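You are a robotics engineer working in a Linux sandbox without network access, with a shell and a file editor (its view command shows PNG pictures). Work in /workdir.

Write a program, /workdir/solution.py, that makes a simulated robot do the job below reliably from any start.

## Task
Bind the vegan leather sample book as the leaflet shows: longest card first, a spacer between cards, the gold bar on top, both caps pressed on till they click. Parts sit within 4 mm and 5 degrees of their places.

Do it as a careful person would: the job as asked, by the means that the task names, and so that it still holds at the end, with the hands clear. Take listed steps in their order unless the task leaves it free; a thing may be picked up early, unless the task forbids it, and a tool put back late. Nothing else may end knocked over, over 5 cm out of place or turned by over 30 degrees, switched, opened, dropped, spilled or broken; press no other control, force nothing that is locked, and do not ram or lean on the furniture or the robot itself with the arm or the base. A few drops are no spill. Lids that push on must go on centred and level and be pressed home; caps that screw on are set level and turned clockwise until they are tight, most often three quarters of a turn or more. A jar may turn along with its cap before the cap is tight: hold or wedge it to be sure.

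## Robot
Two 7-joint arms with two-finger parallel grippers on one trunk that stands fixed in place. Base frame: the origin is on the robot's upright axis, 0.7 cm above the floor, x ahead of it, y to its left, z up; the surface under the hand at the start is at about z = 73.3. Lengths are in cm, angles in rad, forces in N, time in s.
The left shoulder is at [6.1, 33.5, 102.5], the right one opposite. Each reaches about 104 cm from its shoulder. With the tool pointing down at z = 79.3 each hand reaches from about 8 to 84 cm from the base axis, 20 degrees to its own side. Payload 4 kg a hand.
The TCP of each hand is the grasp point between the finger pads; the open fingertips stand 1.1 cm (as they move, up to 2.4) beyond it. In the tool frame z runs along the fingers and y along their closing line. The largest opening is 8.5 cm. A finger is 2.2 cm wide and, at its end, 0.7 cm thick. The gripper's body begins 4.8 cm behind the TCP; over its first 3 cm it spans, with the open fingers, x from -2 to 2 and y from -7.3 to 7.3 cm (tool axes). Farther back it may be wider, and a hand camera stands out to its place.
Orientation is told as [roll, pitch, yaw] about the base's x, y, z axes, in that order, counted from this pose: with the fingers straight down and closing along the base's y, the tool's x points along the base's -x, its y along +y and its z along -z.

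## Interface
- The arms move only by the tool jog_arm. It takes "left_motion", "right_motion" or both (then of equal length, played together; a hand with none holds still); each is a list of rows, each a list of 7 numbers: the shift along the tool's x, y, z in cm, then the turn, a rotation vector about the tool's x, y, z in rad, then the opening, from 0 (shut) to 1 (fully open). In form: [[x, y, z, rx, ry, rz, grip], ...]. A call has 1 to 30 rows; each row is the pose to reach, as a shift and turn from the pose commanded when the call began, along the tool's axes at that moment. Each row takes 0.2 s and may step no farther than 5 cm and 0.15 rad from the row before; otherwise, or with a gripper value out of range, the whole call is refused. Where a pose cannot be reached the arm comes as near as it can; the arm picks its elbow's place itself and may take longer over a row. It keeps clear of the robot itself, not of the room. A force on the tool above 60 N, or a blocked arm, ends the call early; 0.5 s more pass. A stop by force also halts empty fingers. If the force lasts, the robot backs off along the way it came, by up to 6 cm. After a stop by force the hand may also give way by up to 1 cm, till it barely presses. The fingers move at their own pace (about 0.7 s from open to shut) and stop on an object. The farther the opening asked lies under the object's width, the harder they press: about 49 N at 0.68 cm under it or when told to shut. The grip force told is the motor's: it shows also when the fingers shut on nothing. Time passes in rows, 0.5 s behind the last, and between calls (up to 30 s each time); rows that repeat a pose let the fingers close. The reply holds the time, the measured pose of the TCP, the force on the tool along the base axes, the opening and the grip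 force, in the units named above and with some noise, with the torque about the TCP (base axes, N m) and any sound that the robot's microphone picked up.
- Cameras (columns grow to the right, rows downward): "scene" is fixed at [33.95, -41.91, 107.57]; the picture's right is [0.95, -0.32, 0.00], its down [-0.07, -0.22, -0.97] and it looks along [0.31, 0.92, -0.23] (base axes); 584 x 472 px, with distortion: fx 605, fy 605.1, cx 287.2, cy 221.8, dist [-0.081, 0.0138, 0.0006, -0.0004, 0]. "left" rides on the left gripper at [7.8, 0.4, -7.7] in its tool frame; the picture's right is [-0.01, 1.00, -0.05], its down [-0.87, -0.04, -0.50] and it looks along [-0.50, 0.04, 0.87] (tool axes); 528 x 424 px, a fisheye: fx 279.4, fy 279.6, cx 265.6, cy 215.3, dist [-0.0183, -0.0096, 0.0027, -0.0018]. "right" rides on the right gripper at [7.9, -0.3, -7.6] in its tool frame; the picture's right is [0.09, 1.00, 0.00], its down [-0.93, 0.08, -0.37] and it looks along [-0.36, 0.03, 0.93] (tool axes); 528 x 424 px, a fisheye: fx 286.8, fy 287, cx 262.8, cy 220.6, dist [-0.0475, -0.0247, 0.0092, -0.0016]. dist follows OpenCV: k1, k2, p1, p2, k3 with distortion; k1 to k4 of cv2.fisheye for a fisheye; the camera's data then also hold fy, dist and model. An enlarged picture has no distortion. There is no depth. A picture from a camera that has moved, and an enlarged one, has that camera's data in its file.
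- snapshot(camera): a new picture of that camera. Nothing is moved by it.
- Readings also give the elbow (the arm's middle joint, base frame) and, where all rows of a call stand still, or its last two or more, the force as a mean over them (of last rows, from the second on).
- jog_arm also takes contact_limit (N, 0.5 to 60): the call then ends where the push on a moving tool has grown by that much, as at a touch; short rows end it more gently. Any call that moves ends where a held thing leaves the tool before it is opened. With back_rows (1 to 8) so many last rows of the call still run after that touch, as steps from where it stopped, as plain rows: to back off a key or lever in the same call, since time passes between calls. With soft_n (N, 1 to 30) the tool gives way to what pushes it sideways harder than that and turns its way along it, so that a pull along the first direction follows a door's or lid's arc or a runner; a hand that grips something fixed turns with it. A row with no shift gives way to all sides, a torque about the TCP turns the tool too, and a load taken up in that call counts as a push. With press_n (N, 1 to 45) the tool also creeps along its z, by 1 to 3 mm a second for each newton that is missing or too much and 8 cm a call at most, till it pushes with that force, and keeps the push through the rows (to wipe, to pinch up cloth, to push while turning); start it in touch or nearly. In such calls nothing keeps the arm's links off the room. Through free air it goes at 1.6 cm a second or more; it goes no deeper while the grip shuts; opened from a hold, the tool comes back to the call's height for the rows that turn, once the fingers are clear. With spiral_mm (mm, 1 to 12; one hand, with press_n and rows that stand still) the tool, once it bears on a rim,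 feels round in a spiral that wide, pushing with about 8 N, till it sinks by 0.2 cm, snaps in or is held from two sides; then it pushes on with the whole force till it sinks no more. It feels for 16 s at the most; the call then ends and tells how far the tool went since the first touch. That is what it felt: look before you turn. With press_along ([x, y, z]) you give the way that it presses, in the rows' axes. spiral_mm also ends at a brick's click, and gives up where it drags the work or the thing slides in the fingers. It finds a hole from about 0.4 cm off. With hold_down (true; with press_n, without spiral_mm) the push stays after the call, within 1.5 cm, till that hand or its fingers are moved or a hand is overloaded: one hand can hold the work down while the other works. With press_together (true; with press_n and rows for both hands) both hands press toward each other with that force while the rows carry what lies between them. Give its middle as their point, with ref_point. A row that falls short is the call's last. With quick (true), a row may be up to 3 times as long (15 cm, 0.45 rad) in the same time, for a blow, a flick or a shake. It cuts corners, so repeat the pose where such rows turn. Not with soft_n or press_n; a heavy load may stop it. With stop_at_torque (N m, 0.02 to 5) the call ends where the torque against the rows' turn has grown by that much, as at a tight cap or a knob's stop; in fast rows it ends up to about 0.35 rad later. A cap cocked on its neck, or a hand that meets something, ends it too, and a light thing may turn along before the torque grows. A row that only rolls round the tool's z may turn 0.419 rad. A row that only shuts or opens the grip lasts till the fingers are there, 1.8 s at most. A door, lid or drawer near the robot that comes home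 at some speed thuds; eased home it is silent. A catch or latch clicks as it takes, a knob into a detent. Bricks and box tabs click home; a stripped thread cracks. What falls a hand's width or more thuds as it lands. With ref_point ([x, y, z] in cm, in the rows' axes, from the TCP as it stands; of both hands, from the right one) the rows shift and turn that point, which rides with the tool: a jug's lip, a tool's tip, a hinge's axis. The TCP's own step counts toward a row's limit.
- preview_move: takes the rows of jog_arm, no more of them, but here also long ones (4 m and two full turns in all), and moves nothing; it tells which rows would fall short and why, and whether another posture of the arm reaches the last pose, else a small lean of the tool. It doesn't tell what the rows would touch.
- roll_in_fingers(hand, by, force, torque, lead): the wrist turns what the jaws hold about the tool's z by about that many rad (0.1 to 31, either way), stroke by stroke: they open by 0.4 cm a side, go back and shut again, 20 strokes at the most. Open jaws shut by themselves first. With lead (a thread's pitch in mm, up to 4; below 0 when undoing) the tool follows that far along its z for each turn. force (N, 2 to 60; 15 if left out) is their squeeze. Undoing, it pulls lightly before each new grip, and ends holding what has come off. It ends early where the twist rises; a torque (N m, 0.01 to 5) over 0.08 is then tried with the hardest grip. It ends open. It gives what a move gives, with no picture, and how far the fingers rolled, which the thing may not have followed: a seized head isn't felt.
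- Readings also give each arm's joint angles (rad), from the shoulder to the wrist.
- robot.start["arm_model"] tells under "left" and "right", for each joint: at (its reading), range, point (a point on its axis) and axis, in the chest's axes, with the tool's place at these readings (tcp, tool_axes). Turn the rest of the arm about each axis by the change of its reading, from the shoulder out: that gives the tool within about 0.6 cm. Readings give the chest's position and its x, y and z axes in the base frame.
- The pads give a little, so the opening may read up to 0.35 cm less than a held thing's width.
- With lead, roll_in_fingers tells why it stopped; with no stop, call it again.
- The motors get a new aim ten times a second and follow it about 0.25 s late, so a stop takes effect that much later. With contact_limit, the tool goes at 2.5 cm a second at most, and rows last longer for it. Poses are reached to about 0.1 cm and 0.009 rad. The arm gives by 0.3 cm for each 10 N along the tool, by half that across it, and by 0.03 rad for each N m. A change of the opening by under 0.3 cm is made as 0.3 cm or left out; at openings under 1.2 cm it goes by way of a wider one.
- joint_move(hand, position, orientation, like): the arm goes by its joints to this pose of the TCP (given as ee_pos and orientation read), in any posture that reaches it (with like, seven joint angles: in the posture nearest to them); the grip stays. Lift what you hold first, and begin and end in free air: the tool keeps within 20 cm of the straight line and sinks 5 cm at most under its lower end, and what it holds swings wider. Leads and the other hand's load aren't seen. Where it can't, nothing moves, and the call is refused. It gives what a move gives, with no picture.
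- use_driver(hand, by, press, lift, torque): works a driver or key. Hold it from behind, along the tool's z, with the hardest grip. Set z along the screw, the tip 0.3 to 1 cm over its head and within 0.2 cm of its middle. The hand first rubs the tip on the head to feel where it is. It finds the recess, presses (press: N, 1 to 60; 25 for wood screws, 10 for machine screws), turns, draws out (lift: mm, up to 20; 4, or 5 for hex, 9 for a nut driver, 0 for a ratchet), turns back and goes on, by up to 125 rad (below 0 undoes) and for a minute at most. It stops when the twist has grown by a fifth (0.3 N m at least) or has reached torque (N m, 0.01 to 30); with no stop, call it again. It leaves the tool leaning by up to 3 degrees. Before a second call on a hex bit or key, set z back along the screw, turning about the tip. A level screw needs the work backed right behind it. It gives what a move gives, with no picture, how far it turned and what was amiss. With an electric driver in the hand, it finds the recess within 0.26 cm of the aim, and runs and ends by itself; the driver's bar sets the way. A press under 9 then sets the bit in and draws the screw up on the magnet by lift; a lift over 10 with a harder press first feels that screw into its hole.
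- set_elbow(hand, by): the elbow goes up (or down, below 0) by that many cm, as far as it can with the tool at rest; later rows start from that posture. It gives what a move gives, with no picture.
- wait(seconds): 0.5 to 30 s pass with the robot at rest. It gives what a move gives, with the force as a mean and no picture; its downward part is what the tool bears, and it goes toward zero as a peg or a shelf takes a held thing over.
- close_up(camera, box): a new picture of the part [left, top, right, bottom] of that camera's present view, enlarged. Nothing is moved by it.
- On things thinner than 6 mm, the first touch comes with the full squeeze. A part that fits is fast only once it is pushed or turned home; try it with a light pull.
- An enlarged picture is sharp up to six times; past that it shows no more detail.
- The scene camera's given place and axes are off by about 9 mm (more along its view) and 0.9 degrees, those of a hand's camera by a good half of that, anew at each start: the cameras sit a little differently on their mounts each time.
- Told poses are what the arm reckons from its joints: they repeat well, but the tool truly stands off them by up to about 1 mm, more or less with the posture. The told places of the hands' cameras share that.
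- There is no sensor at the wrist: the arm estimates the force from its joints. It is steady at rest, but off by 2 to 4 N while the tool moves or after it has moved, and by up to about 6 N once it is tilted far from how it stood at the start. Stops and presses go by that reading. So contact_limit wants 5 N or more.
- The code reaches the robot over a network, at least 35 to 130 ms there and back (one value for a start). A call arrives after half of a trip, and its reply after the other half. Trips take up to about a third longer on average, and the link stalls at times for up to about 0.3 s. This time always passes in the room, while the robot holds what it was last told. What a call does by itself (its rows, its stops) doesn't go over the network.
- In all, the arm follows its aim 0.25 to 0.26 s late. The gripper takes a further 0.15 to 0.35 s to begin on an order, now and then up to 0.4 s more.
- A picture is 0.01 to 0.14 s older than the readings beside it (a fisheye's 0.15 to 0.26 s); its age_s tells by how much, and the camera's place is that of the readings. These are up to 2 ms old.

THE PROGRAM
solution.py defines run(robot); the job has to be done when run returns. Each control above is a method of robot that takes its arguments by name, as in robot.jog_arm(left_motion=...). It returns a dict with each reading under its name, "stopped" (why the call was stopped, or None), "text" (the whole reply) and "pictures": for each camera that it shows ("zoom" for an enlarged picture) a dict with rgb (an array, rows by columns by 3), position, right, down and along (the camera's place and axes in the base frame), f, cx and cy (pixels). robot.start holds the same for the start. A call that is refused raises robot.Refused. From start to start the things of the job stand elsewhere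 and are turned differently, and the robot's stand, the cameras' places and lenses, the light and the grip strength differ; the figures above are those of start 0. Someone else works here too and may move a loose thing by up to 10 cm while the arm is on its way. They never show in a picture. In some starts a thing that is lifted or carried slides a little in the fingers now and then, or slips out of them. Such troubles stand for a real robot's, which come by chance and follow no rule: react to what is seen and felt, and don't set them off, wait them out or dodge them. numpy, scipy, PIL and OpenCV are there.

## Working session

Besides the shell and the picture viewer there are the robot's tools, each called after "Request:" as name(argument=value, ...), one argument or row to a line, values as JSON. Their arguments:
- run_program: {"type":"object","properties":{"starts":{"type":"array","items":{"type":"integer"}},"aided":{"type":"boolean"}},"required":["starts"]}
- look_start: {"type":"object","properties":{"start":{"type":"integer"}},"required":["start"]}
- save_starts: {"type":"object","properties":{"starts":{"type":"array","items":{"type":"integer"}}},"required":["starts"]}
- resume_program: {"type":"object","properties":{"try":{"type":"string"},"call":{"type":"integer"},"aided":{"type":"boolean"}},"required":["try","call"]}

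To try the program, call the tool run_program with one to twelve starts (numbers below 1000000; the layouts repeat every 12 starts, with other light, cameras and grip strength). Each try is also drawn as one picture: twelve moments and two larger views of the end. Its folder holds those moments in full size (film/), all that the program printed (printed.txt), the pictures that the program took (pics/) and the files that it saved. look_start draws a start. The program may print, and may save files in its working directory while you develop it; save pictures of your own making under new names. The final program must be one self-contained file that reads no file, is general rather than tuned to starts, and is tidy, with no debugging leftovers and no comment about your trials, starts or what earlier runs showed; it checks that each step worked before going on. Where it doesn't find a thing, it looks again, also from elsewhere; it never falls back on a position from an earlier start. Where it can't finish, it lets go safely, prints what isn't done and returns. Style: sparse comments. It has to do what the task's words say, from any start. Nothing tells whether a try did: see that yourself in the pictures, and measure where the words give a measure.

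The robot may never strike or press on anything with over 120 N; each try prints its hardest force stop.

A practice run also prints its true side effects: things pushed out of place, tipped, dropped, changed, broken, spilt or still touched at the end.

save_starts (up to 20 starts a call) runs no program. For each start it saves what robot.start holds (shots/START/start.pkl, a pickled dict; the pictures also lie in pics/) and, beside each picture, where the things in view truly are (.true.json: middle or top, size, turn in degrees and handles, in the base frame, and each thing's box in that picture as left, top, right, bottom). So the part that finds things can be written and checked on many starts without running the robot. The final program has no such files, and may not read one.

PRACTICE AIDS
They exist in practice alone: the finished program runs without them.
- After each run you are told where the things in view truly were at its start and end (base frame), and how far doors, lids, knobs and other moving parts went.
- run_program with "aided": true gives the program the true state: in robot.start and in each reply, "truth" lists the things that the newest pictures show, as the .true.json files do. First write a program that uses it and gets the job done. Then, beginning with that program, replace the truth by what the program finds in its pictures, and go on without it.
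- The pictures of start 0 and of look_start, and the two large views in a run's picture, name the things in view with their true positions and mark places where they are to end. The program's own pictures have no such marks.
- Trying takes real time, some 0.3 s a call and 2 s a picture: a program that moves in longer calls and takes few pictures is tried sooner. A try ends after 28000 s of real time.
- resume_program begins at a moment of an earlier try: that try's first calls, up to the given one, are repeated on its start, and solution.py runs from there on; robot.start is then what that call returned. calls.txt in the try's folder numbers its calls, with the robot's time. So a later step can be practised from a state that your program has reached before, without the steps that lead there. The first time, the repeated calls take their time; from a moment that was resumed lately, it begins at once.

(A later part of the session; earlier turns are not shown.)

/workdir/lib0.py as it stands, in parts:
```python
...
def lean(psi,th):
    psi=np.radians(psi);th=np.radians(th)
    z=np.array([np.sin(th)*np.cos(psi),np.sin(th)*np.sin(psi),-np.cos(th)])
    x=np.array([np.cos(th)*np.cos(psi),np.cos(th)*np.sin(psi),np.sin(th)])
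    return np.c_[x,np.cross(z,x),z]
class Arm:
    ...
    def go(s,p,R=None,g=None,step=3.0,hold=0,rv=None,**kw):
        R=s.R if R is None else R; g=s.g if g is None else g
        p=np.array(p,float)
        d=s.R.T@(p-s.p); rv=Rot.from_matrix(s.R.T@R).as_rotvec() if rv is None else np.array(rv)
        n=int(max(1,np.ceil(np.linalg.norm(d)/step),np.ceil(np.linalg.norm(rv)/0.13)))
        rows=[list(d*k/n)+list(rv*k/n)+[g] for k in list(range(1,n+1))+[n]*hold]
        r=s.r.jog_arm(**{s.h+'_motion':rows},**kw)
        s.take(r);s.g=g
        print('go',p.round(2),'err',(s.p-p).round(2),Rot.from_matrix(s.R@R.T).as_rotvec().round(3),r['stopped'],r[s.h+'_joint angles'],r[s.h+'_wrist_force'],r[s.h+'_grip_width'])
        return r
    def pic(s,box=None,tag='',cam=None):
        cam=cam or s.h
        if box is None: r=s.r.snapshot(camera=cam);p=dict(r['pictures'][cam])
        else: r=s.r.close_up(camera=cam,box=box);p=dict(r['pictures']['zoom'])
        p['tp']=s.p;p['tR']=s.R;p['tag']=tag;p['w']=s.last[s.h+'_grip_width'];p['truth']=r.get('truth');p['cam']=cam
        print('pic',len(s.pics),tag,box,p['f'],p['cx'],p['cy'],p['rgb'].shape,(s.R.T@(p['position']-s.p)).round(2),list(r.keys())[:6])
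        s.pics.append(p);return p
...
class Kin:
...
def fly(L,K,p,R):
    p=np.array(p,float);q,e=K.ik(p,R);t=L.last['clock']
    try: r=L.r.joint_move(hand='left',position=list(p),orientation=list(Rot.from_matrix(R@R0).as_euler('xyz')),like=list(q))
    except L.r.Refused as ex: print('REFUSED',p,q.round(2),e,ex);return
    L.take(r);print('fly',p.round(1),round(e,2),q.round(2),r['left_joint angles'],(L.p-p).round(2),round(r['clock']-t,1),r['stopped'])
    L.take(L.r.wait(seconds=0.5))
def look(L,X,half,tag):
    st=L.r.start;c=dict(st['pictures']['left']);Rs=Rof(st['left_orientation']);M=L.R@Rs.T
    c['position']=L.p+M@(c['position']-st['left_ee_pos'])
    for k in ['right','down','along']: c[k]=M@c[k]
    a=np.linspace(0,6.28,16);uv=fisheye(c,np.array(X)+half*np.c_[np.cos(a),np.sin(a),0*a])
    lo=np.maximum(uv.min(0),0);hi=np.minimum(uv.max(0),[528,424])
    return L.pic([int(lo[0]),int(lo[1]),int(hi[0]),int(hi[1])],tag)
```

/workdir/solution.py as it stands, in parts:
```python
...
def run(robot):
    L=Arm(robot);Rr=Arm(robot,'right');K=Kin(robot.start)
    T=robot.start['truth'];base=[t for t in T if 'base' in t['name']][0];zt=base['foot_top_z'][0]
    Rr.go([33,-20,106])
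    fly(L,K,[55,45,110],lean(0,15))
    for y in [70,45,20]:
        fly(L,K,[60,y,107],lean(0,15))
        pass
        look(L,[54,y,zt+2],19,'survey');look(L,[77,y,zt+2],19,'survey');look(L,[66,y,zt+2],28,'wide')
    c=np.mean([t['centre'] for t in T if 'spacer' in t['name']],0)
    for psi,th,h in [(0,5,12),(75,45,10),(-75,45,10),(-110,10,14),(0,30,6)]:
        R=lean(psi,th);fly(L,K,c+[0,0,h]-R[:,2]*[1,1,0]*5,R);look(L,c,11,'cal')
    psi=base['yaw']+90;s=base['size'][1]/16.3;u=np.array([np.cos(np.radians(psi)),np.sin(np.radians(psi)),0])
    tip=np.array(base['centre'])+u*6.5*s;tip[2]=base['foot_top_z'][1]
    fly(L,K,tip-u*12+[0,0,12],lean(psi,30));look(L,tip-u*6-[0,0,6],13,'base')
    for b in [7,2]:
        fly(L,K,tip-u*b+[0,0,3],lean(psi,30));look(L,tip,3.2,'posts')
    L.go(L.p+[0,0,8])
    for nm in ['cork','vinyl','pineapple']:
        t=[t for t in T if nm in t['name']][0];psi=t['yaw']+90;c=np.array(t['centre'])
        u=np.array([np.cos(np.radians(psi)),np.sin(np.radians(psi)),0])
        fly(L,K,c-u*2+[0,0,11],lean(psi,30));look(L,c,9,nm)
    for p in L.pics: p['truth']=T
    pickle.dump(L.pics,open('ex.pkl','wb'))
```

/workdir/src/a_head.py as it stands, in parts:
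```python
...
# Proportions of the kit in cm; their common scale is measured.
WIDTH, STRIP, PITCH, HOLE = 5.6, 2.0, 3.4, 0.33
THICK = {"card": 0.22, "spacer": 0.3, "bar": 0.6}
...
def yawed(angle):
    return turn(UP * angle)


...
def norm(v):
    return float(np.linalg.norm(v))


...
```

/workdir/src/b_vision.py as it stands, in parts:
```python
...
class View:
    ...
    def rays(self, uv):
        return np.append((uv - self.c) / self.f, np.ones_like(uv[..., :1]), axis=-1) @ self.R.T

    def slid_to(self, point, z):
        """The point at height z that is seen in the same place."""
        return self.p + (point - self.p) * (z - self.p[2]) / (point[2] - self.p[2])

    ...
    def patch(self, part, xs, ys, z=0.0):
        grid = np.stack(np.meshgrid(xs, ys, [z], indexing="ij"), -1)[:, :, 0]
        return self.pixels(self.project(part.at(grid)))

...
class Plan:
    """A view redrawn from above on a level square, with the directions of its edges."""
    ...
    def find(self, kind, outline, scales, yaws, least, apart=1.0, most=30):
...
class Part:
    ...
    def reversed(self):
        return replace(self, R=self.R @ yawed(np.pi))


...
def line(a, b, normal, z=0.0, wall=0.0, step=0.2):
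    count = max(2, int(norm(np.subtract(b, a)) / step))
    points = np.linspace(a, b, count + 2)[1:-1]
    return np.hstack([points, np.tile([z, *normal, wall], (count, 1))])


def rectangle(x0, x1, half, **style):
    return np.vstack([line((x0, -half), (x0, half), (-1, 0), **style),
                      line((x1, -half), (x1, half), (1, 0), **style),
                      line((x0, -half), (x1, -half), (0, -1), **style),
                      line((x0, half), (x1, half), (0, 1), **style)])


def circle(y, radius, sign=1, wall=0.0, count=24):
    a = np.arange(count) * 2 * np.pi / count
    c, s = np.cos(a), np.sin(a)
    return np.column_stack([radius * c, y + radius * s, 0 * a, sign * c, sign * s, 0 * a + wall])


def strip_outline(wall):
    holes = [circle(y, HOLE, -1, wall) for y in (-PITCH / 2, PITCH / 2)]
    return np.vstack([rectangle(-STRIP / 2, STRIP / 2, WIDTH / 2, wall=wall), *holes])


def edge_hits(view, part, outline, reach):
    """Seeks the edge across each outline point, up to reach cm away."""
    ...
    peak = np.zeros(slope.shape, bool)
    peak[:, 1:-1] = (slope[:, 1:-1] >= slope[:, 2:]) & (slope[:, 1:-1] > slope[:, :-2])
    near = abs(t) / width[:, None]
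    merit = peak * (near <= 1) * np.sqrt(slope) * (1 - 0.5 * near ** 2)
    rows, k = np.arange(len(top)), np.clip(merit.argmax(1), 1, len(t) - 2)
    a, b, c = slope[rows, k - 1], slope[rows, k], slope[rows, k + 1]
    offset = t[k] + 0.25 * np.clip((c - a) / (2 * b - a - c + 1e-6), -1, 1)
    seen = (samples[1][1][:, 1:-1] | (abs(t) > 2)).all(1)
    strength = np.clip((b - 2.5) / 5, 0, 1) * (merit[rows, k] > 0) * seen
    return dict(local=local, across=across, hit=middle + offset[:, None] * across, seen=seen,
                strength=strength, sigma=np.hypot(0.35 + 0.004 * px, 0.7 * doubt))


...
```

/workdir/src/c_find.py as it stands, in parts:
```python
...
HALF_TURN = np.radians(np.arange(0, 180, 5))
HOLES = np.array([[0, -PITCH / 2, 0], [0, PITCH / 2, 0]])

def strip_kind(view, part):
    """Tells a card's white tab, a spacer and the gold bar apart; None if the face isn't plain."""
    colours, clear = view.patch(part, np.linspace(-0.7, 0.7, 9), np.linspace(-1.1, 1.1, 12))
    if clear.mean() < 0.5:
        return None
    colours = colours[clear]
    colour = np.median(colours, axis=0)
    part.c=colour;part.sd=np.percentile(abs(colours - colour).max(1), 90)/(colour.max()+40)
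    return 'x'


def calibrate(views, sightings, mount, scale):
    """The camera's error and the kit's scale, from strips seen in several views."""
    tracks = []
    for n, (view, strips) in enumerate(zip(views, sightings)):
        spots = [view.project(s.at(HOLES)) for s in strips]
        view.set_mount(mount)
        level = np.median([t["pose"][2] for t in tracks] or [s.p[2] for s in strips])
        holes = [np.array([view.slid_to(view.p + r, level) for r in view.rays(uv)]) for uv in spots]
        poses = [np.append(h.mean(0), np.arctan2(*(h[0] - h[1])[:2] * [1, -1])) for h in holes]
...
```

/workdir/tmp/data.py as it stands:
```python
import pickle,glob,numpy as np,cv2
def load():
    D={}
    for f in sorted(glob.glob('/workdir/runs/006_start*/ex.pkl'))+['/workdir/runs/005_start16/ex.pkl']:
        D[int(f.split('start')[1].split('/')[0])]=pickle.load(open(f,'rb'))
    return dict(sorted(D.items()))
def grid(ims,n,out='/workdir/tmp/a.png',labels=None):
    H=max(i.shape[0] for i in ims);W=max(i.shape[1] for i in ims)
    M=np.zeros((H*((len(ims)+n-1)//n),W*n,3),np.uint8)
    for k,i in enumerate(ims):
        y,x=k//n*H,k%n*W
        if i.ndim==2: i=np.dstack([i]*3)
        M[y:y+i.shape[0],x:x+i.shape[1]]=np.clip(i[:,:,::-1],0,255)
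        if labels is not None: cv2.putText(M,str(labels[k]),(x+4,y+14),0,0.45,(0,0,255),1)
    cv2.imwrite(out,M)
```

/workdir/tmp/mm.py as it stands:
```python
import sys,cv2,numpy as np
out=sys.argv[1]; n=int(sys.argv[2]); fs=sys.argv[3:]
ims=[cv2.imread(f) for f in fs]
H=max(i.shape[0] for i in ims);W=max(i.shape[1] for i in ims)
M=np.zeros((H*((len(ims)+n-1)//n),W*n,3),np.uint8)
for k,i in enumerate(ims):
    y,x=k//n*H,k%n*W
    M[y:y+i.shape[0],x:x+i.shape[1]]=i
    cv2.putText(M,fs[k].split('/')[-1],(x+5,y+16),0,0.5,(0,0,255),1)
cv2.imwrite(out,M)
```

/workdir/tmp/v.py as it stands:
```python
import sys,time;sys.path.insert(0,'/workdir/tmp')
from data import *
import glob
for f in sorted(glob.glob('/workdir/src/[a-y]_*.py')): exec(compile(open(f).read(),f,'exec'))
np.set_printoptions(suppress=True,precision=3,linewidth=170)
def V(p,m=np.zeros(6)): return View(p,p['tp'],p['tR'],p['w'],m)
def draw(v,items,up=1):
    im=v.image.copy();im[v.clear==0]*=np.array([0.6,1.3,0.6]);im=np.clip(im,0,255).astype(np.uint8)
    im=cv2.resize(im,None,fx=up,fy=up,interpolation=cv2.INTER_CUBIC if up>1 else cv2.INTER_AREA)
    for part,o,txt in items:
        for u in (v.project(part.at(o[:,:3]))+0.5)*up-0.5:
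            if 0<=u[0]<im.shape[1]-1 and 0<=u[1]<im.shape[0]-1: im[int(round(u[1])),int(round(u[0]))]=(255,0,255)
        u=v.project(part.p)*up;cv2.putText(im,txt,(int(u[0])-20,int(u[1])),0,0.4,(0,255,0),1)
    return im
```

```bash
cd /workdir; cat > tmp/t3.py <<'E'
from v import *
D=load();O=strip_outline(0.3);CAL=pickle.load(open('cal.pkl','rb'))
def off(v,part,o,reach=0.25):
    h=edge_hits(v,part,o,reach);k=h['strength']>0.5
    if k.sum()<3: return np.nan
    X=part.at(h['local']);n=o[:,3:5]@part.R.T[:2]
    Y=np.array([v.slid_to(v.p+r,x[2]) for r,x in zip(v.rays(h['hit']),X)])
    return np.median(((Y-X)*n).sum(1)[k])/part.scale
ims=[]
H=np.vstack([circle(y,HOLE,-1,0.2) for y in (-1.7,1.7)])
for s,P in D.items():
    m,ts,sc=CAL[s];T=P[0]['truth']
    t=[t for t in T if 'vinyl' in t['name']][0];v=V([p for p in P if p['tag']=='vinyl'][0],m)
    z=t['centre'][2]-0.03
    f=max(Plan(v,[*t['centre'][:2],z],9,10).find('c',O,[sc],HALF_TURN,0.6),key=lambda f:f.quality-0.02*abs(f.p[1]-t['centre'][1]))
    if np.cos(f.yaw)<0:f=f.reversed()
    g=fit([v],f,H,rise=1)
    L=13.9
    r=[off(v,g,H),off(v,g,line((1,-2.5),(1,2.5),(1,0))),off(v,g,line((-1,-2.5),(-1,2.5),(-1,0),z=0.3)),off(v,g,line((-1,2.8),(1,2.8),(0,1))),off(v,g,line((-1,-2.8),(1,-2.8),(0,-1))),off(v,g,line((-8,2.8),(-2,2.8),(0,1),z=.3)),off(v,g,line((-8,-2.8),(-2,-2.8),(0,-1),z=.3)),off(v,g,line((1-L,-2.5),(1-L,2.5),(-1,0),z=0.3),0.1),off(v,g,line((2.15-L,-2.),(2.15-L,2.),(1,0),z=0.3),0.12),off(v,g,line((1.2-L,2.2),(2.1-L,2.2),(0,1),z=0.3),0.2)]
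    b=T[0];R=yawed(np.radians(b['yaw']+90));zt=b['foot_top_z'][0]
    B=Part('base',np.array([*b['centre'][:2],zt+1.6*sc]),R,sc);B.p=B.at([8.3-1.7,0,0])
    vs=[V(p,m) for p in P if p['tag']=='posts']
    TO=np.vstack([circle(y,POST_TIP) for y in (-1.7,1.7)])
    tp=Plan(vs[0],B.at([0,0,5.8]),3,40).find('t',TO,[sc],B.yaw+np.radians(np.arange(-3,3.1,.5)),0.2,most=1)[0];q=tp.quality
    tp=fit(vs,tp,TO,rise=1,reaches=(0.08,0.05,0.04,0.03))
    B=replace(tp,p=np.array([*tp.p[:2],zt+1.6*sc]));vb=V([p for p in P if p['tag']=='base'][0],m)
    rb=[(tp.p[2]-zt)/sc,q,tp.quality,off(vs[0],tp,TO,0.04)]+[off(u,B,line((1.7,-1),(1.7,1),(1,0))) for u in (vb,vs[1])]+[(off(u,B,line((-2,3.6),(1,3.6),(0,1)))+off(u,B,line((-2,-3.6),(1,-3.6),(0,-1))))/2 for u in (vb,vs[1])]+[off(vb,B,line((-14.9,-3),(-14.9,3),(-1,0)))]
    print(s,np.round(r,2),np.round(rb,2))
    if s in(0,5):
        ims.append(v.patch(g,np.arange(2,-14,-1/30),np.arange(4,-4,-1/30),0.3)[0])
grid(ims,4)
E
cd tmp; python3 t3.py; cd ..; cat lib0.py > solution.py; sed -i "s/print('pic',len/0 and print('pic',len/; s/;print('fly'/;0 and print('fly'/; s/  print('go'/  0 and print('go'/" solution.py; cat >> solution.py <<'E'
def run(robot):
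    L=Arm(robot);Rr=Arm(robot,'right');K=Kin(robot.start)
    Rr.go([33,-20,106])
    fly(L,K,[55,45,110],lean(0,15))
    c=np.array([74.9,44.9,74.0])
    for d,psi,th in [([-3,0,5],0,30),([-9,0,7],0,30),([0,0,2.5],0,30),([-4,0,7],0,58)]:
        fly(L,K,c+d,lean(psi,th));look(L,c,2,'cap')
    fly(L,K,[60,45,100],lean(0,15))
    L.pic([345,259,375,289],'side','scene');L.pic([436,238,476,290],'side','scene');L.pic([290,295,340,325],'side','scene');L.pic([295,340,350,390],'side','scene')
    pickle.dump(L.pics,open('ex.pkl','wb'))
E
```

```text
0 [ 0.01 -0.01  0.22  0.   -0.01 -0.05 -0.09 -0.07 -0.08 -0.16] [ 7.41  0.95  1.    0.    0.09 -0.07 -0.   -0.02 -0.08]
1 [ 0.   -0.02  0.21 -0.01 -0.01 -0.06 -0.07 -0.06 -0.1  -0.17] [ 7.32  0.97  0.66  0.    0.11  0.11 -0.01 -0.03 -0.16]
2 [ 0.01 -0.02  0.22 -0.   -0.01 -0.07 -0.08 -0.08 -0.07 -0.18] [ 7.42  0.83  0.68  0.    0.14  0.1   0.    0.01 -0.06]
3 [ 0.   -0.02  0.21 -0.01 -0.02 -0.06 -0.08 -0.1  -0.06 -0.18] [ 7.45  0.96  1.    0.    0.16 -0.06  0.01  0.   -0.1 ]
5 [ 0.   -0.01  0.22 -0.01 -0.01 -0.06 -0.08 -0.09 -0.07 -0.18] [ 7.45  0.95  0.95  0.    0.12  0.11  0.   -0.01 -0.07]
6 [ 0.01 -0.01  0.22  0.01 -0.01 -0.06 -0.08 -0.06 -0.09 -0.17] [ 7.31  0.97  0.92  0.    0.11  0.09 -0.   -0.01 -0.08]
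7 [ 0.01 -0.02  0.21  0.   -0.02 -0.05 -0.07 -0.04 -0.1  -0.17] [ 7.39  0.97  0.68  0.   -0.12  0.09 -0.04 -0.01  0.06]
8 [ 0.01 -0.02  0.21 -0.   -0.01 -0.08 -0.06 -0.07 -0.08   nan] [ 7.39  0.96  0.97  0.    0.13  0.12  0.02  0.   -0.03]
9 [ 0.01 -0.01  0.21 -0.01 -0.01 -0.07 -0.07 -0.08 -0.07 -0.19] [ 7.41  0.97  1.    0.    0.12 -0.07  0.01  0.   -0.07]
10 [ 0.01 -0.01  0.22 -0.01 -0.01 -0.07 -0.08 -0.09 -0.06   nan] [ 7.59  0.8   0.73  0.    0.11  0.11 -0.02  0.03 -0.05]
11 [ 0.   -0.02  0.21 -0.   -0.02 -0.07 -0.07 -0.07 -0.09 -0.19] [ 7.39  0.97  0.72  0.    0.13 -0.07 -0.05  0.01 -0.07]
16 [ 0.01 -0.02  0.21 -0.01 -0.02 -0.06 -0.08 -0.08 -0.08 -0.17] [ 7.44  0.91  0.61  0.    0.13  0.09 -0.01 -0.   -0.11]
```

Request:
run_program(
  starts=[0],
)

```text
start 0: the program ran to its end; ended at 34 s after 21 calls; force stops 0; side effects: none; picture: runs/007_start0/film.png
truly, at the start (base frame, cm): sample book base middle [80.7, 35.2, 76.9], turned -86.0 degrees; cork sample card middle [74.2, 61.5, 75.3], turned -111.0 degrees; spacer strip middle [60.4, 45.5, 75.2], turned -23.0 degrees; vinyl sample card middle [71.4, 20.1, 75.3], turned -107.0 degrees; spacer strip middle [58.8, 41.4, 75.2], turned -16.0 degrees; pineapple sample card middle [69.3, 11.1, 75.3], turned -107.0 degrees; spacer strip middle [57.0, 37.3, 75.2], turned -11.0 degrees; grape sample card middle [72.7, 52.2, 75.3], turned -111.0 degrees; spacer strip middle [55.4, 32.4, 75.2], turned 174.0 degrees; cactus sample card middle [57.1, 24.5, 75.3], turned -107.0 degrees; spacer strip middle [67.2, 42.8, 75.2], turned -12.0 degrees; mushroom sample card middle [61.4, 66.4, 75.3], turned -111.0 degrees; spacer strip middle [65.0, 38.4, 75.2], turned 164.0 degrees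; algae sample card middle [55.6, 15.3, 75.3], turned -107.0 degrees; spacer strip middle [63.4, 33.9, 75.2], turned 147.0 degrees; apple sample card middle [59.2, 57.4, 75.3], turned -111.0 degrees
truly, at the end (base frame, cm): sample book base middle [80.7, 35.2, 76.9], turned -86.0 degrees; cork sample card middle [74.4, 63.8, 75.3], turned -106.0 degrees; spacer strip middle [60.4, 45.5, 75.2], turned -23.0 degrees; vinyl sample card middle [71.4, 20.1, 75.3], turned -107.0 degrees; spacer strip middle [58.8, 41.4, 75.2], turned -16.0 degrees; pineapple sample card middle [69.3, 11.1, 75.3], turned -107.0 degrees; spacer strip middle [57.0, 37.3, 75.2], turned -11.0 degrees; grape sample card middle [72.9, 54.1, 75.3], turned -103.0 degrees; spacer strip middle [55.4, 32.4, 75.2], turned 174.0 degrees; cactus sample card middle [57.1, 24.5, 75.3], turned -107.0 degrees; spacer strip middle [67.2, 42.8, 75.2], turned -12.0 degrees; mushroom sample card middle [61.1, 67.5, 75.3], turned -105.0 degrees; spacer strip middle [65.0, 38.4, 75.2], turned 164.0 degrees; algae sample card middle [55.6, 15.3, 75.3], turned -107.0 degrees; spacer strip middle [63.4, 33.9, 75.2], turned 147.0 degrees; apple sample card middle [59.9, 58.3, 75.3], turned -106.0 degrees
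```

```bash
cd /workdir; P=runs/007_start0; python3 tmp/mm.py tmp/a.png 4 $(ls $P/pics/*zoom.png) $P/film/0[4689]*.png; python3 -c "
import cv2;i=cv2.imread('tmp/a.png');cv2.imwrite('tmp/a.png',cv2.resize(i,None,fx=.8,fy=.8,interpolation=cv2.INTER_AREA))"; cat $P/calls.txt | tr '\n' ';'
```

```text
1 2.5 s jog_arm;2 11.7 s joint_move;3 12.7 s wait;4 16.5 s joint_move;5 17.5 s wait;6 17.6 s close_up;7 18.9 s joint_move;8 19.9 s wait;9 19.9 s close_up;10 21.5 s joint_move;11 22.6 s wait;12 22.6 s close_up;13 26.3 s joint_move;14 27.3 s wait;15 27.4 s close_up;16 33.2 s joint_move;17 34.2 s wait;18 34.3 s close_up;19 34.3 s close_up;20 34.4 s close_up;21 34.4 s close_up;
```

View /workdir/tmp/a.png

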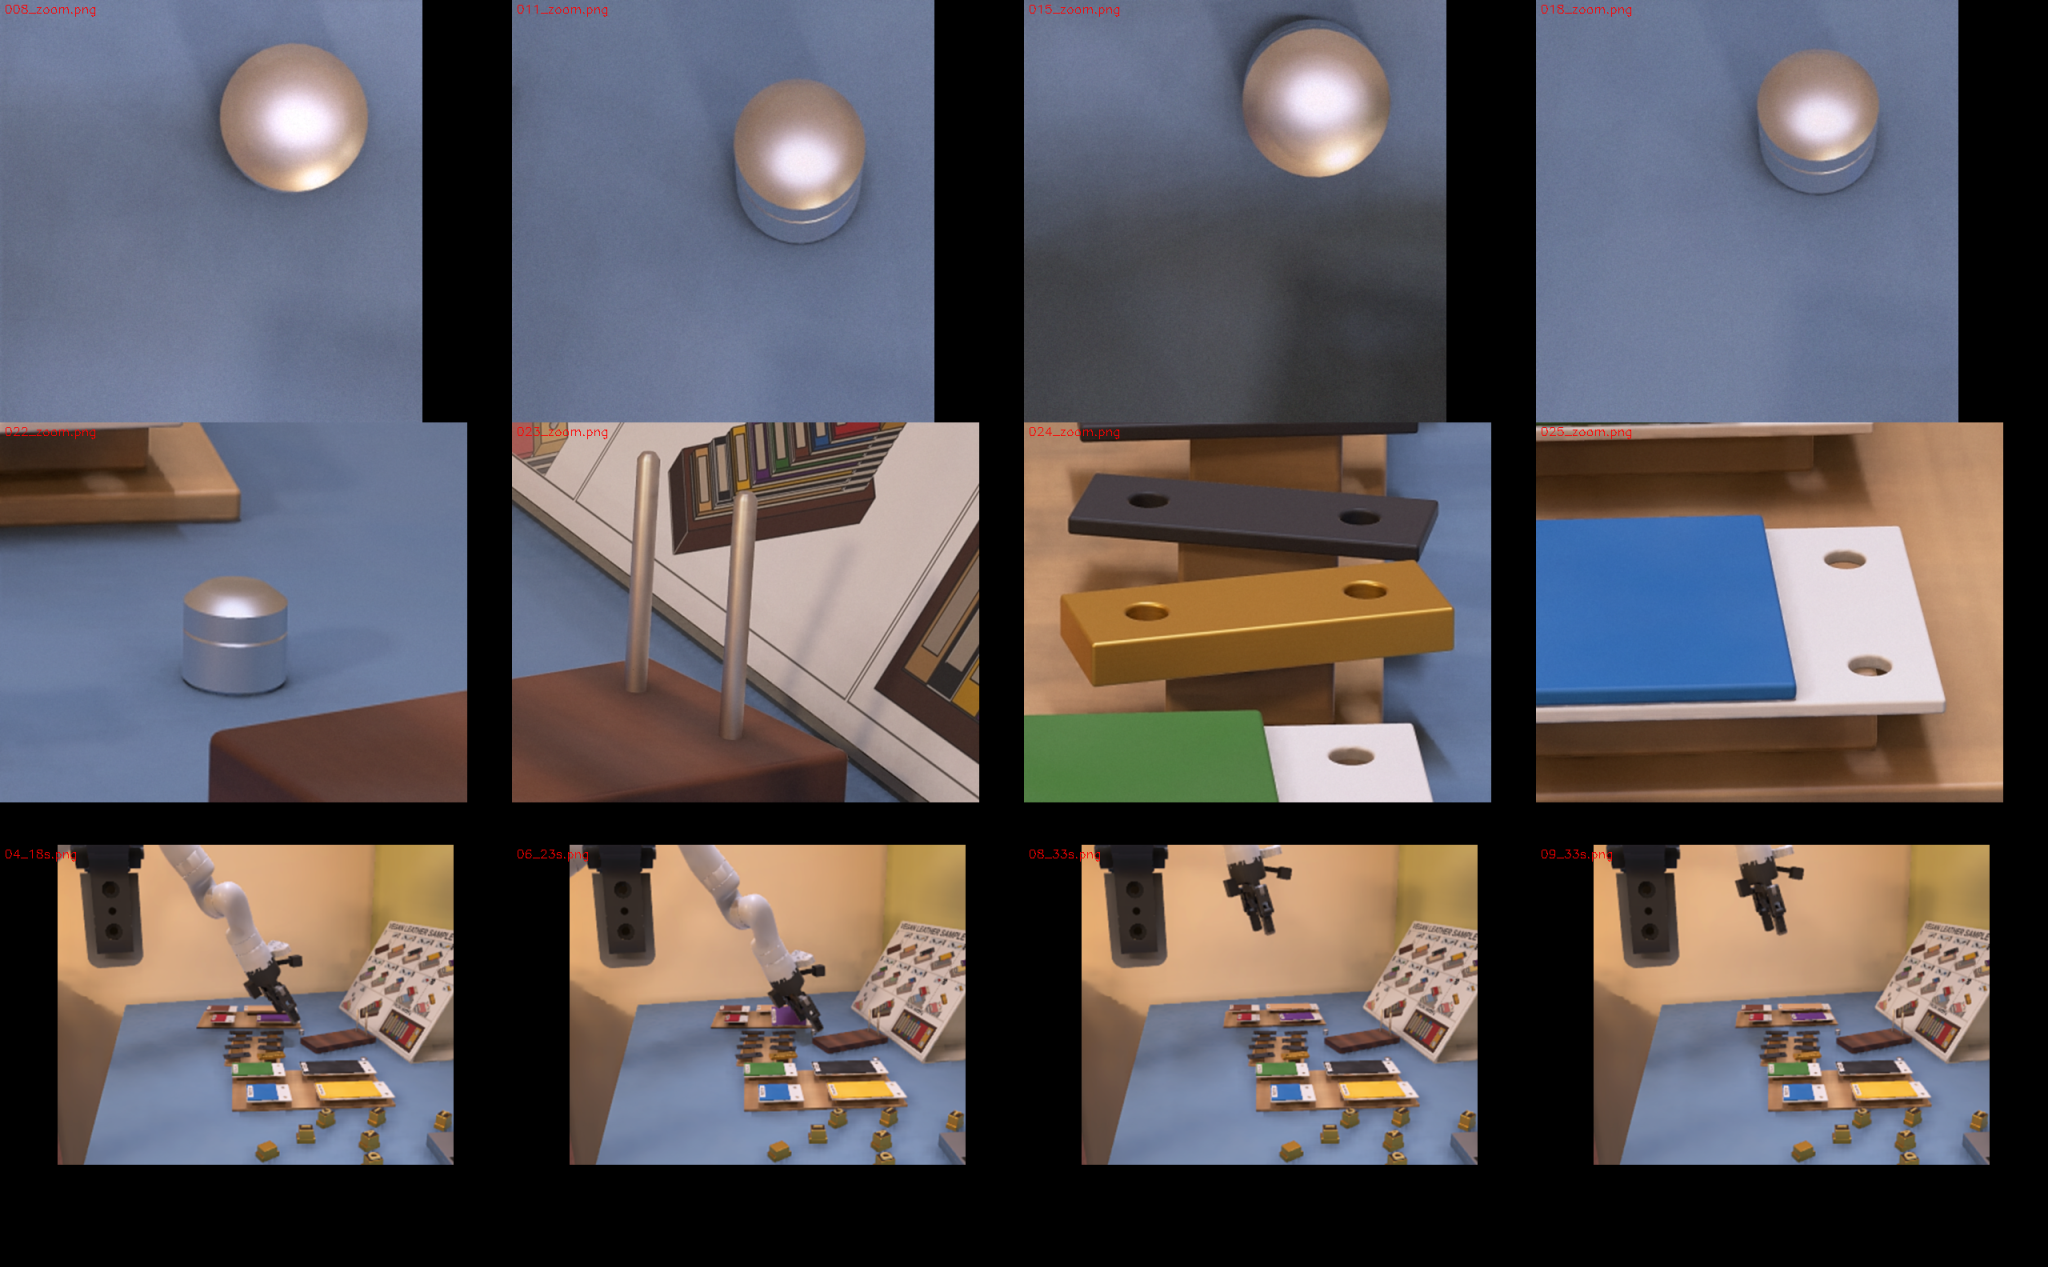

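```bash
cd /workdir; python3 - <<'E'
import re
s=open('src/a_head.py').read()
a=s.index('WIDTH, STRIP');b=s.index('UP = ')
s=s[:a]+'''WIDTH, STRIP, PITCH, HOLE = 5.6, 2.0, 3.4, 0.32
THICK = {"card": 0.25, "spacer": 0.3, "bar": 0.7, "cap": 1.1}
LEATHER, LEATHER_START, LABEL = 0.25, -1.2, (0.2, 1.08, 2.03)
LENGTHS = 15.2 - 1.3 * np.arange(8)
BASE_LENGTH, BASE_WIDTH, BASE_HEIGHT, POST_INSET = 16.6, 7.2, 1.6, 1.8
POST_HEIGHT, POST_TIP = 5.8, 0.15
CAP_RADIUS, CAP_DOME = 0.7, 0.3

'''+s[b:]
open('src/a_head.py','w').write(s)
s=open('src/c_find.py').read()
a=s.index('def strip_kind');b=s.index('def calibrate')
s=s[:a]+'''TIPS = np.vstack([circle(y, POST_TIP) for y in HOLES[:, 1]])
BOARD = rectangle(-BASE_LENGTH / 2, BASE_LENGTH / 2, BASE_WIDTH / 2, wall=BASE_HEIGHT, step=0.3)
RIM = circle(0, CAP_RADIUS, count=48)


def label_outline(rank):
    end = STRIP / 2 - LENGTHS[rank]
    return rectangle(end + LABEL[0], end + LABEL[1], LABEL[2], z=LEATHER)


def outline_of(part):
    if part.kind == "cap":
        return RIM
    wall = THICK[part.kind]
    if part.kind != "card":
        return strip_outline(wall)
    half, end = WIDTH / 2, STRIP / 2 - LENGTHS[part.rank]
    rows = [circle(y, HOLE, -1, wall) for y in HOLES[:, 1]]
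    rows += [line((STRIP / 2, -half), (STRIP / 2, half), (1, 0), wall=wall),
             line((LEATHER_START, -half), (LEATHER_START, half), (1, 0), LEATHER, LEATHER, 0.4),
             line((end + LABEL[1], -LABEL[2]), (end + LABEL[1], LABEL[2]), (1, 0), LEATHER)]
    for side in (-1, 1):
        y = side * half
        rows += [line((LEATHER_START, y), (STRIP / 2, y), (0, side), wall=wall),
                 line((end, y - side * 0.06), (LEATHER_START, y - side * 0.06), (0, side),
                      LEATHER, LEATHER, 0.8)]
    return np.vstack(rows)


def plain_colour(view, part, xs, ys, z=0.0):
    """The colour of a patch of the part, or None if it is hidden or patterned."""
    colours, clear = view.patch(part, xs, ys, z)
    if clear.mean() < 0.5:
        return None
    colour = np.median(colours[clear], axis=0)
    spread = np.percentile(abs(colours[clear] - colour).max(1), 90)
    return colour if spread < 0.2 * (colour.max() + 40) else None


def face_colour(view, strip):
    return plain_colour(view, strip, np.linspace(-0.7, 0.7, 9), np.linspace(-1.1, 1.1, 12))


def as_card(view, strip):
    """The card whose tab this strip is: leather runs from it to a label at a card's length."""
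    white = face_colour(view, strip)
    xs = np.arange(LEATHER_START - 0.5, -LENGTHS[0], -0.05)
    for card in (strip, strip.reversed()):
        colours, clear = view.patch(card, xs, np.linspace(-1.8, 1.8, 25), LEATHER)
        colours = np.log(colours + 20)
        step = (colours[6:] - colours[:-6]).mean(2)
        clear = clear[6:] & clear[:-6]
        rows = clear.sum(1)
        changed = ((abs(colours[6:] - colours[:-6]).max(2) > 0.12) & clear).sum(1) > 0.6 * rows
        k = int(np.argmax(changed | (rows < 6)))
        if not changed[k] or rows[k] < 6 or k + 30 > len(step) + 20:
            continue
        rise = np.where(clear, step, 0)[k:k + 8].sum(1) / np.maximum(rows[k:k + 8], 1)
        length = STRIP / 2 + LABEL[1] - xs[k + 3 + int(rise.argmax())]
        rank = int(abs(LENGTHS - length).argmin())
        if rise.max() < 0.05 or abs(LENGTHS[rank] - length) > 0.45:
            continue
        start = STRIP / 2 + LABEL[1] - length
        label, clear = view.patch(card, np.linspace(start - 0.7, start - 0.1, 13), np.linspace(-1.9, 1.9, 60), LEATHER)
        if clear.mean() < 0.25:
            continue
        ink, paper = np.percentile(label[clear].mean(1), [3, 90])
        if ink < 0.85 * paper and paper > 0.45 * white.mean():
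            return replace(card, kind="card", rank=rank)
    return None


def find_strips(view, middle, half, scales, least=0.6):
    outline = strip_outline(0.3)
    found = []
    for strip in Plan(view, middle, half, 8).find("strip", outline, scales, HALF_TURN, least):
        if face_colour(view, strip) is not None:
            found.append(fit([view], strip, outline, grow=0.1, tilt=0.02))
    found.sort(key=lambda s: -s.quality)
    return [s for s in found if s.quality > 0.65 and face_colour(view, s) is not None]


'''+s[b:]
open('src/c_find.py','w').write(s)
E
cat > tmp/t4.py <<'E'
from v import *
D=load();CAL=pickle.load(open('cal.pkl','rb'))
H=np.vstack([circle(y,HOLE,-1,0.2) for y in (-1.7,1.7)])
for s,P in D.items():
    m,ts,sc=CAL[s];T=P[0]['truth'];cards=[t for t in T if 'card' in t['name']]
    res=np.zeros((8,3),int);W=[];SP=[];OT=[];TB=[]
    for p in [p for p in P if p['tag'] in('survey','cal','cork','vinyl')]:
        v=V(p,m);mid=v.slid_to(v.p+v.rays(np.array([264.,264])),T[1]['centre'][2])
        if p['tag']=='survey':TB.append(v.image[::8,::8].reshape(-1,3))
        for f in find_strips(v,mid,24,[sc]):
            c=as_card(v,f);col=face_colour(v,f)
            hs=[np.array(t['centre'])+yawed(np.radians(t['yaw']+90))@[t['size'][1]/2-sc,0,0] for t in cards]
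            d=[norm(h-f.p) for h in hs];k=int(np.argmin(d))
            if d[k]<0.6: res[k,0 if c and c.rank==k and np.cos(c.yaw)>0 else 1 if c is None else 2]+=1;W.append(col)
            elif min(norm(t['centre']-f.p) for t in T if 'spacer' in t['name'])<0.6:
                SP.append(col)
                if c: print('spacer as card')
            else: OT.append((f.p[:2].round(0).tolist(),round(float(f.quality),2),col.astype(int).tolist(),c is not None))
    W=np.array(W);SP=np.array(SP)
    print(s,'ok',res[:,0],'none',res[:,1].sum(),'wrong',res[:,2].sum(),'W',np.median(W,0).round(),W.mean(1).min().round(),W.mean(1).max().round(),'SP',np.median(SP,0).round(),SP.mean(1).min().round(),SP.mean(1).max().round(),'T',np.median(np.vstack(TB),0).round())
    print('    ',[o[:3] for o in OT if o[1]<0.9 or o[3]],[o[2] for o in OT if o[1]>=0.9][:4])
m,ts,sc=CAL[0]
P=pickle.load(open('../runs/007_start0/ex.pkl','rb'))
vs=[V(p,m) for p in P[:3]]
c=Plan(vs[0],[74.9,44.9,74.4],2,20).find('cap',RIM,[0.9,0.95,1,1.05],[0],0.3)[0]
print(fit([vs[0],vs[1]],c,RIM,rise=1,grow=0.2),sc)
E
cd tmp; python3 t4.py
```

```text
spacer as card
spacer as card
spacer as card
spacer as card
spacer as card
spacer as card
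spacer as card
0 ok [3 2 2 2 1 3 0 4] none 1 wrong 2 W [238. 213. 206.] 197.0 238.0 SP [81. 74. 81.] 39.0 104.0 T [118. 125. 138.]
     [([62.0, 30.0], 1.0, [254, 228, 144]), ([93.0, 23.0], 0.75, [180, 119, 53])] [[254, 238, 159], [254, 235, 158], [244, 214, 135], [254, 228, 144]]
spacer as card
spacer as card
spacer as card
spacer as card
spacer as card
spacer as card
spacer as card
spacer as card
1 ok [3 1 2 2 0 1 1 3] none 2 wrong 6 W [198. 182. 145.] 148.0 203.0 SP [68. 62. 55.] 35.0 74.0 T [ 98. 103.  99.]
     [([90.0, 18.0], 0.7, [160, 105, 37]), ([56.0, 32.0], 0.89, [207, 165, 64]), ([56.0, 32.0], 0.84, [222, 205, 114])] [[230, 201, 95], [229, 184, 74], [213, 178, 76], [209, 168, 67]]
spacer as card
spacer as card
spacer as card
spacer as card
spacer as card
spacer as card
2 ok [2 3 1 2 2 1 1 0] none 1 wrong 6 W [203. 202. 170.] 169.0 205.0 SP [64. 63. 61.] 35.0 84.0 T [112. 126. 141.]
     [([90.0, 31.0], 0.8, [173, 133, 43]), ([90.0, 33.0], 0.75, [148, 112, 35])] [[207, 197, 99], [226, 214, 109], [208, 168, 62], [203, 164, 60]]
spacer as card
3 ok [2 2 3 3 2 1 2 1] none 3 wrong 2 W [170. 160. 148.] 124.0 185.0 SP [57. 54. 56.] 25.0 79.0 T [ 88.  97. 111.]
     [([57.0, 43.0], 0.83, [202, 177, 92])] [[156, 118, 52], [204, 181, 94], [193, 157, 72], [203, 165, 76]]
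spacer as card
spacer as card
spacer as card
spacer as card
spacer as card
spacer as card
spacer as card
spacer as card
spacer as card
spacer as card
5 ok [2 3 1 2 1 1 2 2] none 3 wrong 3 W [219. 206. 177.] 158.0 231.0 SP [77. 72. 64.] 39.0 95.0 T [114. 125. 117.]
     [([94.0, 28.0], 0.72, [169, 120, 60]), ([94.0, 29.0], 0.7, [136, 96, 47])] [[235, 217, 124], [237, 218, 124], [214, 178, 81], [254, 243, 141]]
6 ok [3 3 1 0 1 1 1 4] none 9 wrong 2 W [191. 189. 141.] 158.0 205.0 SP [61. 62. 53.] 40.0 74.0 T [110. 133. 126.]
     [([90.0, 29.0], 0.79, [167, 131, 40]), ([90.0, 30.0], 0.73, [129, 102, 30])] [[210, 189, 71], [213, 192, 72], [183, 153, 53], [186, 161, 55]]
spacer as card
spacer as card
7 ok [2 5 3 1 2 1 1 1] none 2 wrong 1 W [246. 225. 209.] 181.0 244.0 SP [90. 76. 73.] 51.0 110.0 T [130. 138. 146.]
     [] [[254, 236, 147], [254, 226, 140], [252, 184, 70], [254, 223, 131]]
spacer as card
spacer as card
spacer as card
spacer as card
spacer as card
spacer as card
8 ok [3 3 2 4 2 1 2 1] none 7 wrong 0 W [191. 181. 154.] 142.0 196.0 SP [61. 59. 56.] 35.0 84.0 T [ 99. 113. 109.]
     [([57.0, 43.0], 1.0, [227, 197, 101]), ([57.0, 43.0], 1.0, [215, 186, 95]), ([58.0, 43.0], 0.98, [179, 135, 63])] [[227, 197, 101], [215, 186, 95], [200, 162, 78], [159, 119, 54]]
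spacer as card
spacer as card
spacer as card
9 ok [2 3 2 1 2 1 1 1] none 4 wrong 2 W [241. 208. 159.] 143.0 228.0 SP [75. 67. 57.] 32.0 84.0 T [116. 123. 112.]
     [([87.0, 39.0], 0.78, [183, 125, 48])] [[254, 198, 55], [254, 227, 80], [253, 182, 53], [254, 206, 66]]
10 ok [2 3 2 1 2 1 2 1] none 9 wrong 0 W [203. 197. 152.] 141.0 200.0 SP [65. 62. 53.] 34.0 86.0 T [104. 112.  95.]
     [([88.0, 37.0], 0.76, [156, 109, 33])] [[216, 209, 126], [226, 211, 117], [194, 155, 66], [205, 163, 70]]
spacer as card
spacer as card
11 ok [3 4 1 4 2 0 1 1] none 2 wrong 1 W [184. 165. 149.] 143.0 181.0 SP [62. 55. 54.] 36.0 75.0 T [83. 92. 94.]
     [([56.0, 40.0], 0.88, [221, 168, 78])] [[224, 172, 77], [187, 130, 58], [190, 133, 61], [214, 158, 74]]
spacer as card
spacer as card
spacer as card
spacer as card
spacer as card
spacer as card
spacer as card
16 ok [2 1 2 2 1 1 1 1] none 2 wrong 2 W [185. 182. 157.] 149.0 190.0 SP [62. 62. 61.] 39.0 87.0 T [ 90. 114. 117.]
     [([64.0, 33.0], 0.79, [179, 144, 43])] [[213, 190, 68], [205, 183, 65], [206, 175, 58], [194, 164, 54]]
Part(kind='cap', p=array([75.679, 44.202, 74.474]), R=array([[ 1.,  0.,  0.],
       [-0.,  1.,  0.],
       [-0., -0.,  1.]]), scale=np.float64(1.0560035496496334), quality=np.float64(0.9895833333333334), rank=-1) 0.9845620335365108
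```

```bash
cd /workdir; python3 - <<'E'
s=open('src/a_head.py').read()
s=s.replace('"cap": 1.1','"cap": 1.2').replace('CAP_DOME = 0.7,','CAP_DOME = 0.75,')
open('src/a_head.py','w').write(s)
s=open('src/c_find.py').read()
a=s.index('def as_card');b=s.index('def find_strips')
s=s[:a]+'''def as_card(view, strip):
    """The card whose tab this strip is: two straight sides run from it to a printed label."""
    xs = np.arange(LEATHER_START - 0.3, -LENGTHS[0] - 0.5, -0.05)
    ys = np.arange(-3.2, 3.21, 0.05)
    inner = abs(ys) < 1.75
    cards = []
    for card in (strip, strip.reversed()):
        colours, clear = view.patch(card, xs, ys, LEATHER)
        colours = np.log(cv2.GaussianBlur(colours, (0, 0), 0.8) + 20)
        columns = np.maximum(clear[:, inner].sum(1), 15)
        rise = (np.roll(colours, -2, 0) - np.roll(colours, 2, 0)).max(2)
        rise = (np.clip(rise, 0, 0.2) * clear)[:, inner].sum(1) / columns
        across = abs(np.roll(colours, -2, 1) - np.roll(colours, 2, 1)).max(2)
        print_ = (np.clip(across, 0, 0.3) * clear)[:, inner].sum(1) / columns
        sides = np.mean([(across[:, band].max(1) > 0.08) | ~clear[:, band].all(1)
                         for band in (abs(ys - y) < 0.27 for y in (-WIDTH / 2, WIDTH / 2))], axis=0)
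        for k in range(30, len(xs) - 18):
            grain = np.median(print_[:k])
            if rise[k] > 0.09 and rise[k] >= rise[k - 5:k + 6].max() and print_[k + 5:k + 14].mean() > 1.5 * grain + 0.02:
                misses = abs(LENGTHS - (STRIP / 2 + LABEL[1] - xs[k]))
                if misses.min() < 0.5 and sides[:k].mean() > 0.7:
                    card = replace(card, kind="card", rank=int(misses.argmin()))
                    cards.append(fit([view], card, outline_of(card), grow=0.1, tilt=0.02))
                break
    return max(cards, key=lambda c: c.quality, default=None)


'''+s[b:]
open('src/c_find.py','w').write(s)
s=open('tmp/t4.py').read()
s=s[:s.index("    W=np.array")]+'''    print(s,'ok',res[:,0],'none',res[:,1],'wrong',res[:,2].sum(),np.sort(Q)[:4],[o for o in OT if o[3]])
grid(bad[:32],16,labels=lb)
'''
s=s.replace("W=[];","W=[];Q=[];").replace("for s,P in D","bad=[];lb=[]\nfor s,P in D").replace(";W.append(col)",""";W.append(col);c and Q.append(c.quality);ff=f if np.cos(f.yaw)>0 else f.reversed();ok=c and c.rank==k and np.cos(c.yaw)>0;vis=v.patch(ff,[1.5-LENGTHS[k]],[-1,0,1])[1].all();(not ok and (c or vis)) and (bad.append(v.patch(ff,np.arange(9,-16,-1/16),np.arange(3.5,-3.5,-1/16))[0]),lb.append((s,k,c and (c.rank,round(float(c.quality),2)))))""").replace("print('spacer as card')","print('spacer as card',c.quality)")
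open('tmp/t4.py','w').write(s)
E
cd tmp; python3 t4.py
```

```text
0 ok [3 2 2 2 1 3 1 4] none [0 0 0 0 1 0 1 0] wrong 0 [0.945 0.979 0.981 0.986] []
1 ok [3 2 2 2 1 1 1 3] none [0 0 0 1 2 2 0 1] wrong 0 [0.938 0.945 0.993 0.993] []
2 ok [2 3 1 2 2 1 1 1] none [0 0 0 0 2 1 1 2] wrong 0 [0.934 0.957 0.975 0.986] [([90.0, 33.0], 0.75, [148, 112, 35], True)]
spacer as card 0.784
3 ok [2 3 3 3 2 1 2 1] none [1 0 0 0 1 0 2 0] wrong 0 [0.92  0.973 0.994 1.   ] []
5 ok [2 3 1 2 2 1 2 2] none [0 0 0 0 2 1 1 1] wrong 0 [0.993 0.993 0.993 0.994] []
spacer as card 0.6178861788617886
6 ok [3 2 1 2 1 1 1 4] none [0 1 0 1 2 3 1 1] wrong 1 [0.8   0.945 0.963 0.979] []
7 ok [2 5 3 1 2 1 1 1] none [0 0 0 0 0 1 0 2] wrong 0 [0.957 0.963 0.986 0.993] []
8 ok [3 3 3 4 2 1 2 1] none [0 0 0 0 2 1 1 2] wrong 0 [0.914 0.923 0.944 0.951] []
9 ok [2 3 2 1 2 1 1 1] none [0 0 0 0 2 1 2 1] wrong 0 [0.986 0.988 1.    1.   ] []
10 ok [2 3 2 1 2 1 2 1] none [0 0 1 1 2 2 2 1] wrong 0 [0.949 0.959 0.962 0.963] []
11 ok [3 4 1 4 2 1 1 1] none [0 0 0 0 1 0 1 0] wrong 0 [0.944 0.969 0.973 0.974] []
16 ok [2 2 2 2 1 1 1 2] none [0 0 0 0 1 0 1 0] wrong 0 [0.949 0.99  0.993 0.994] []
```

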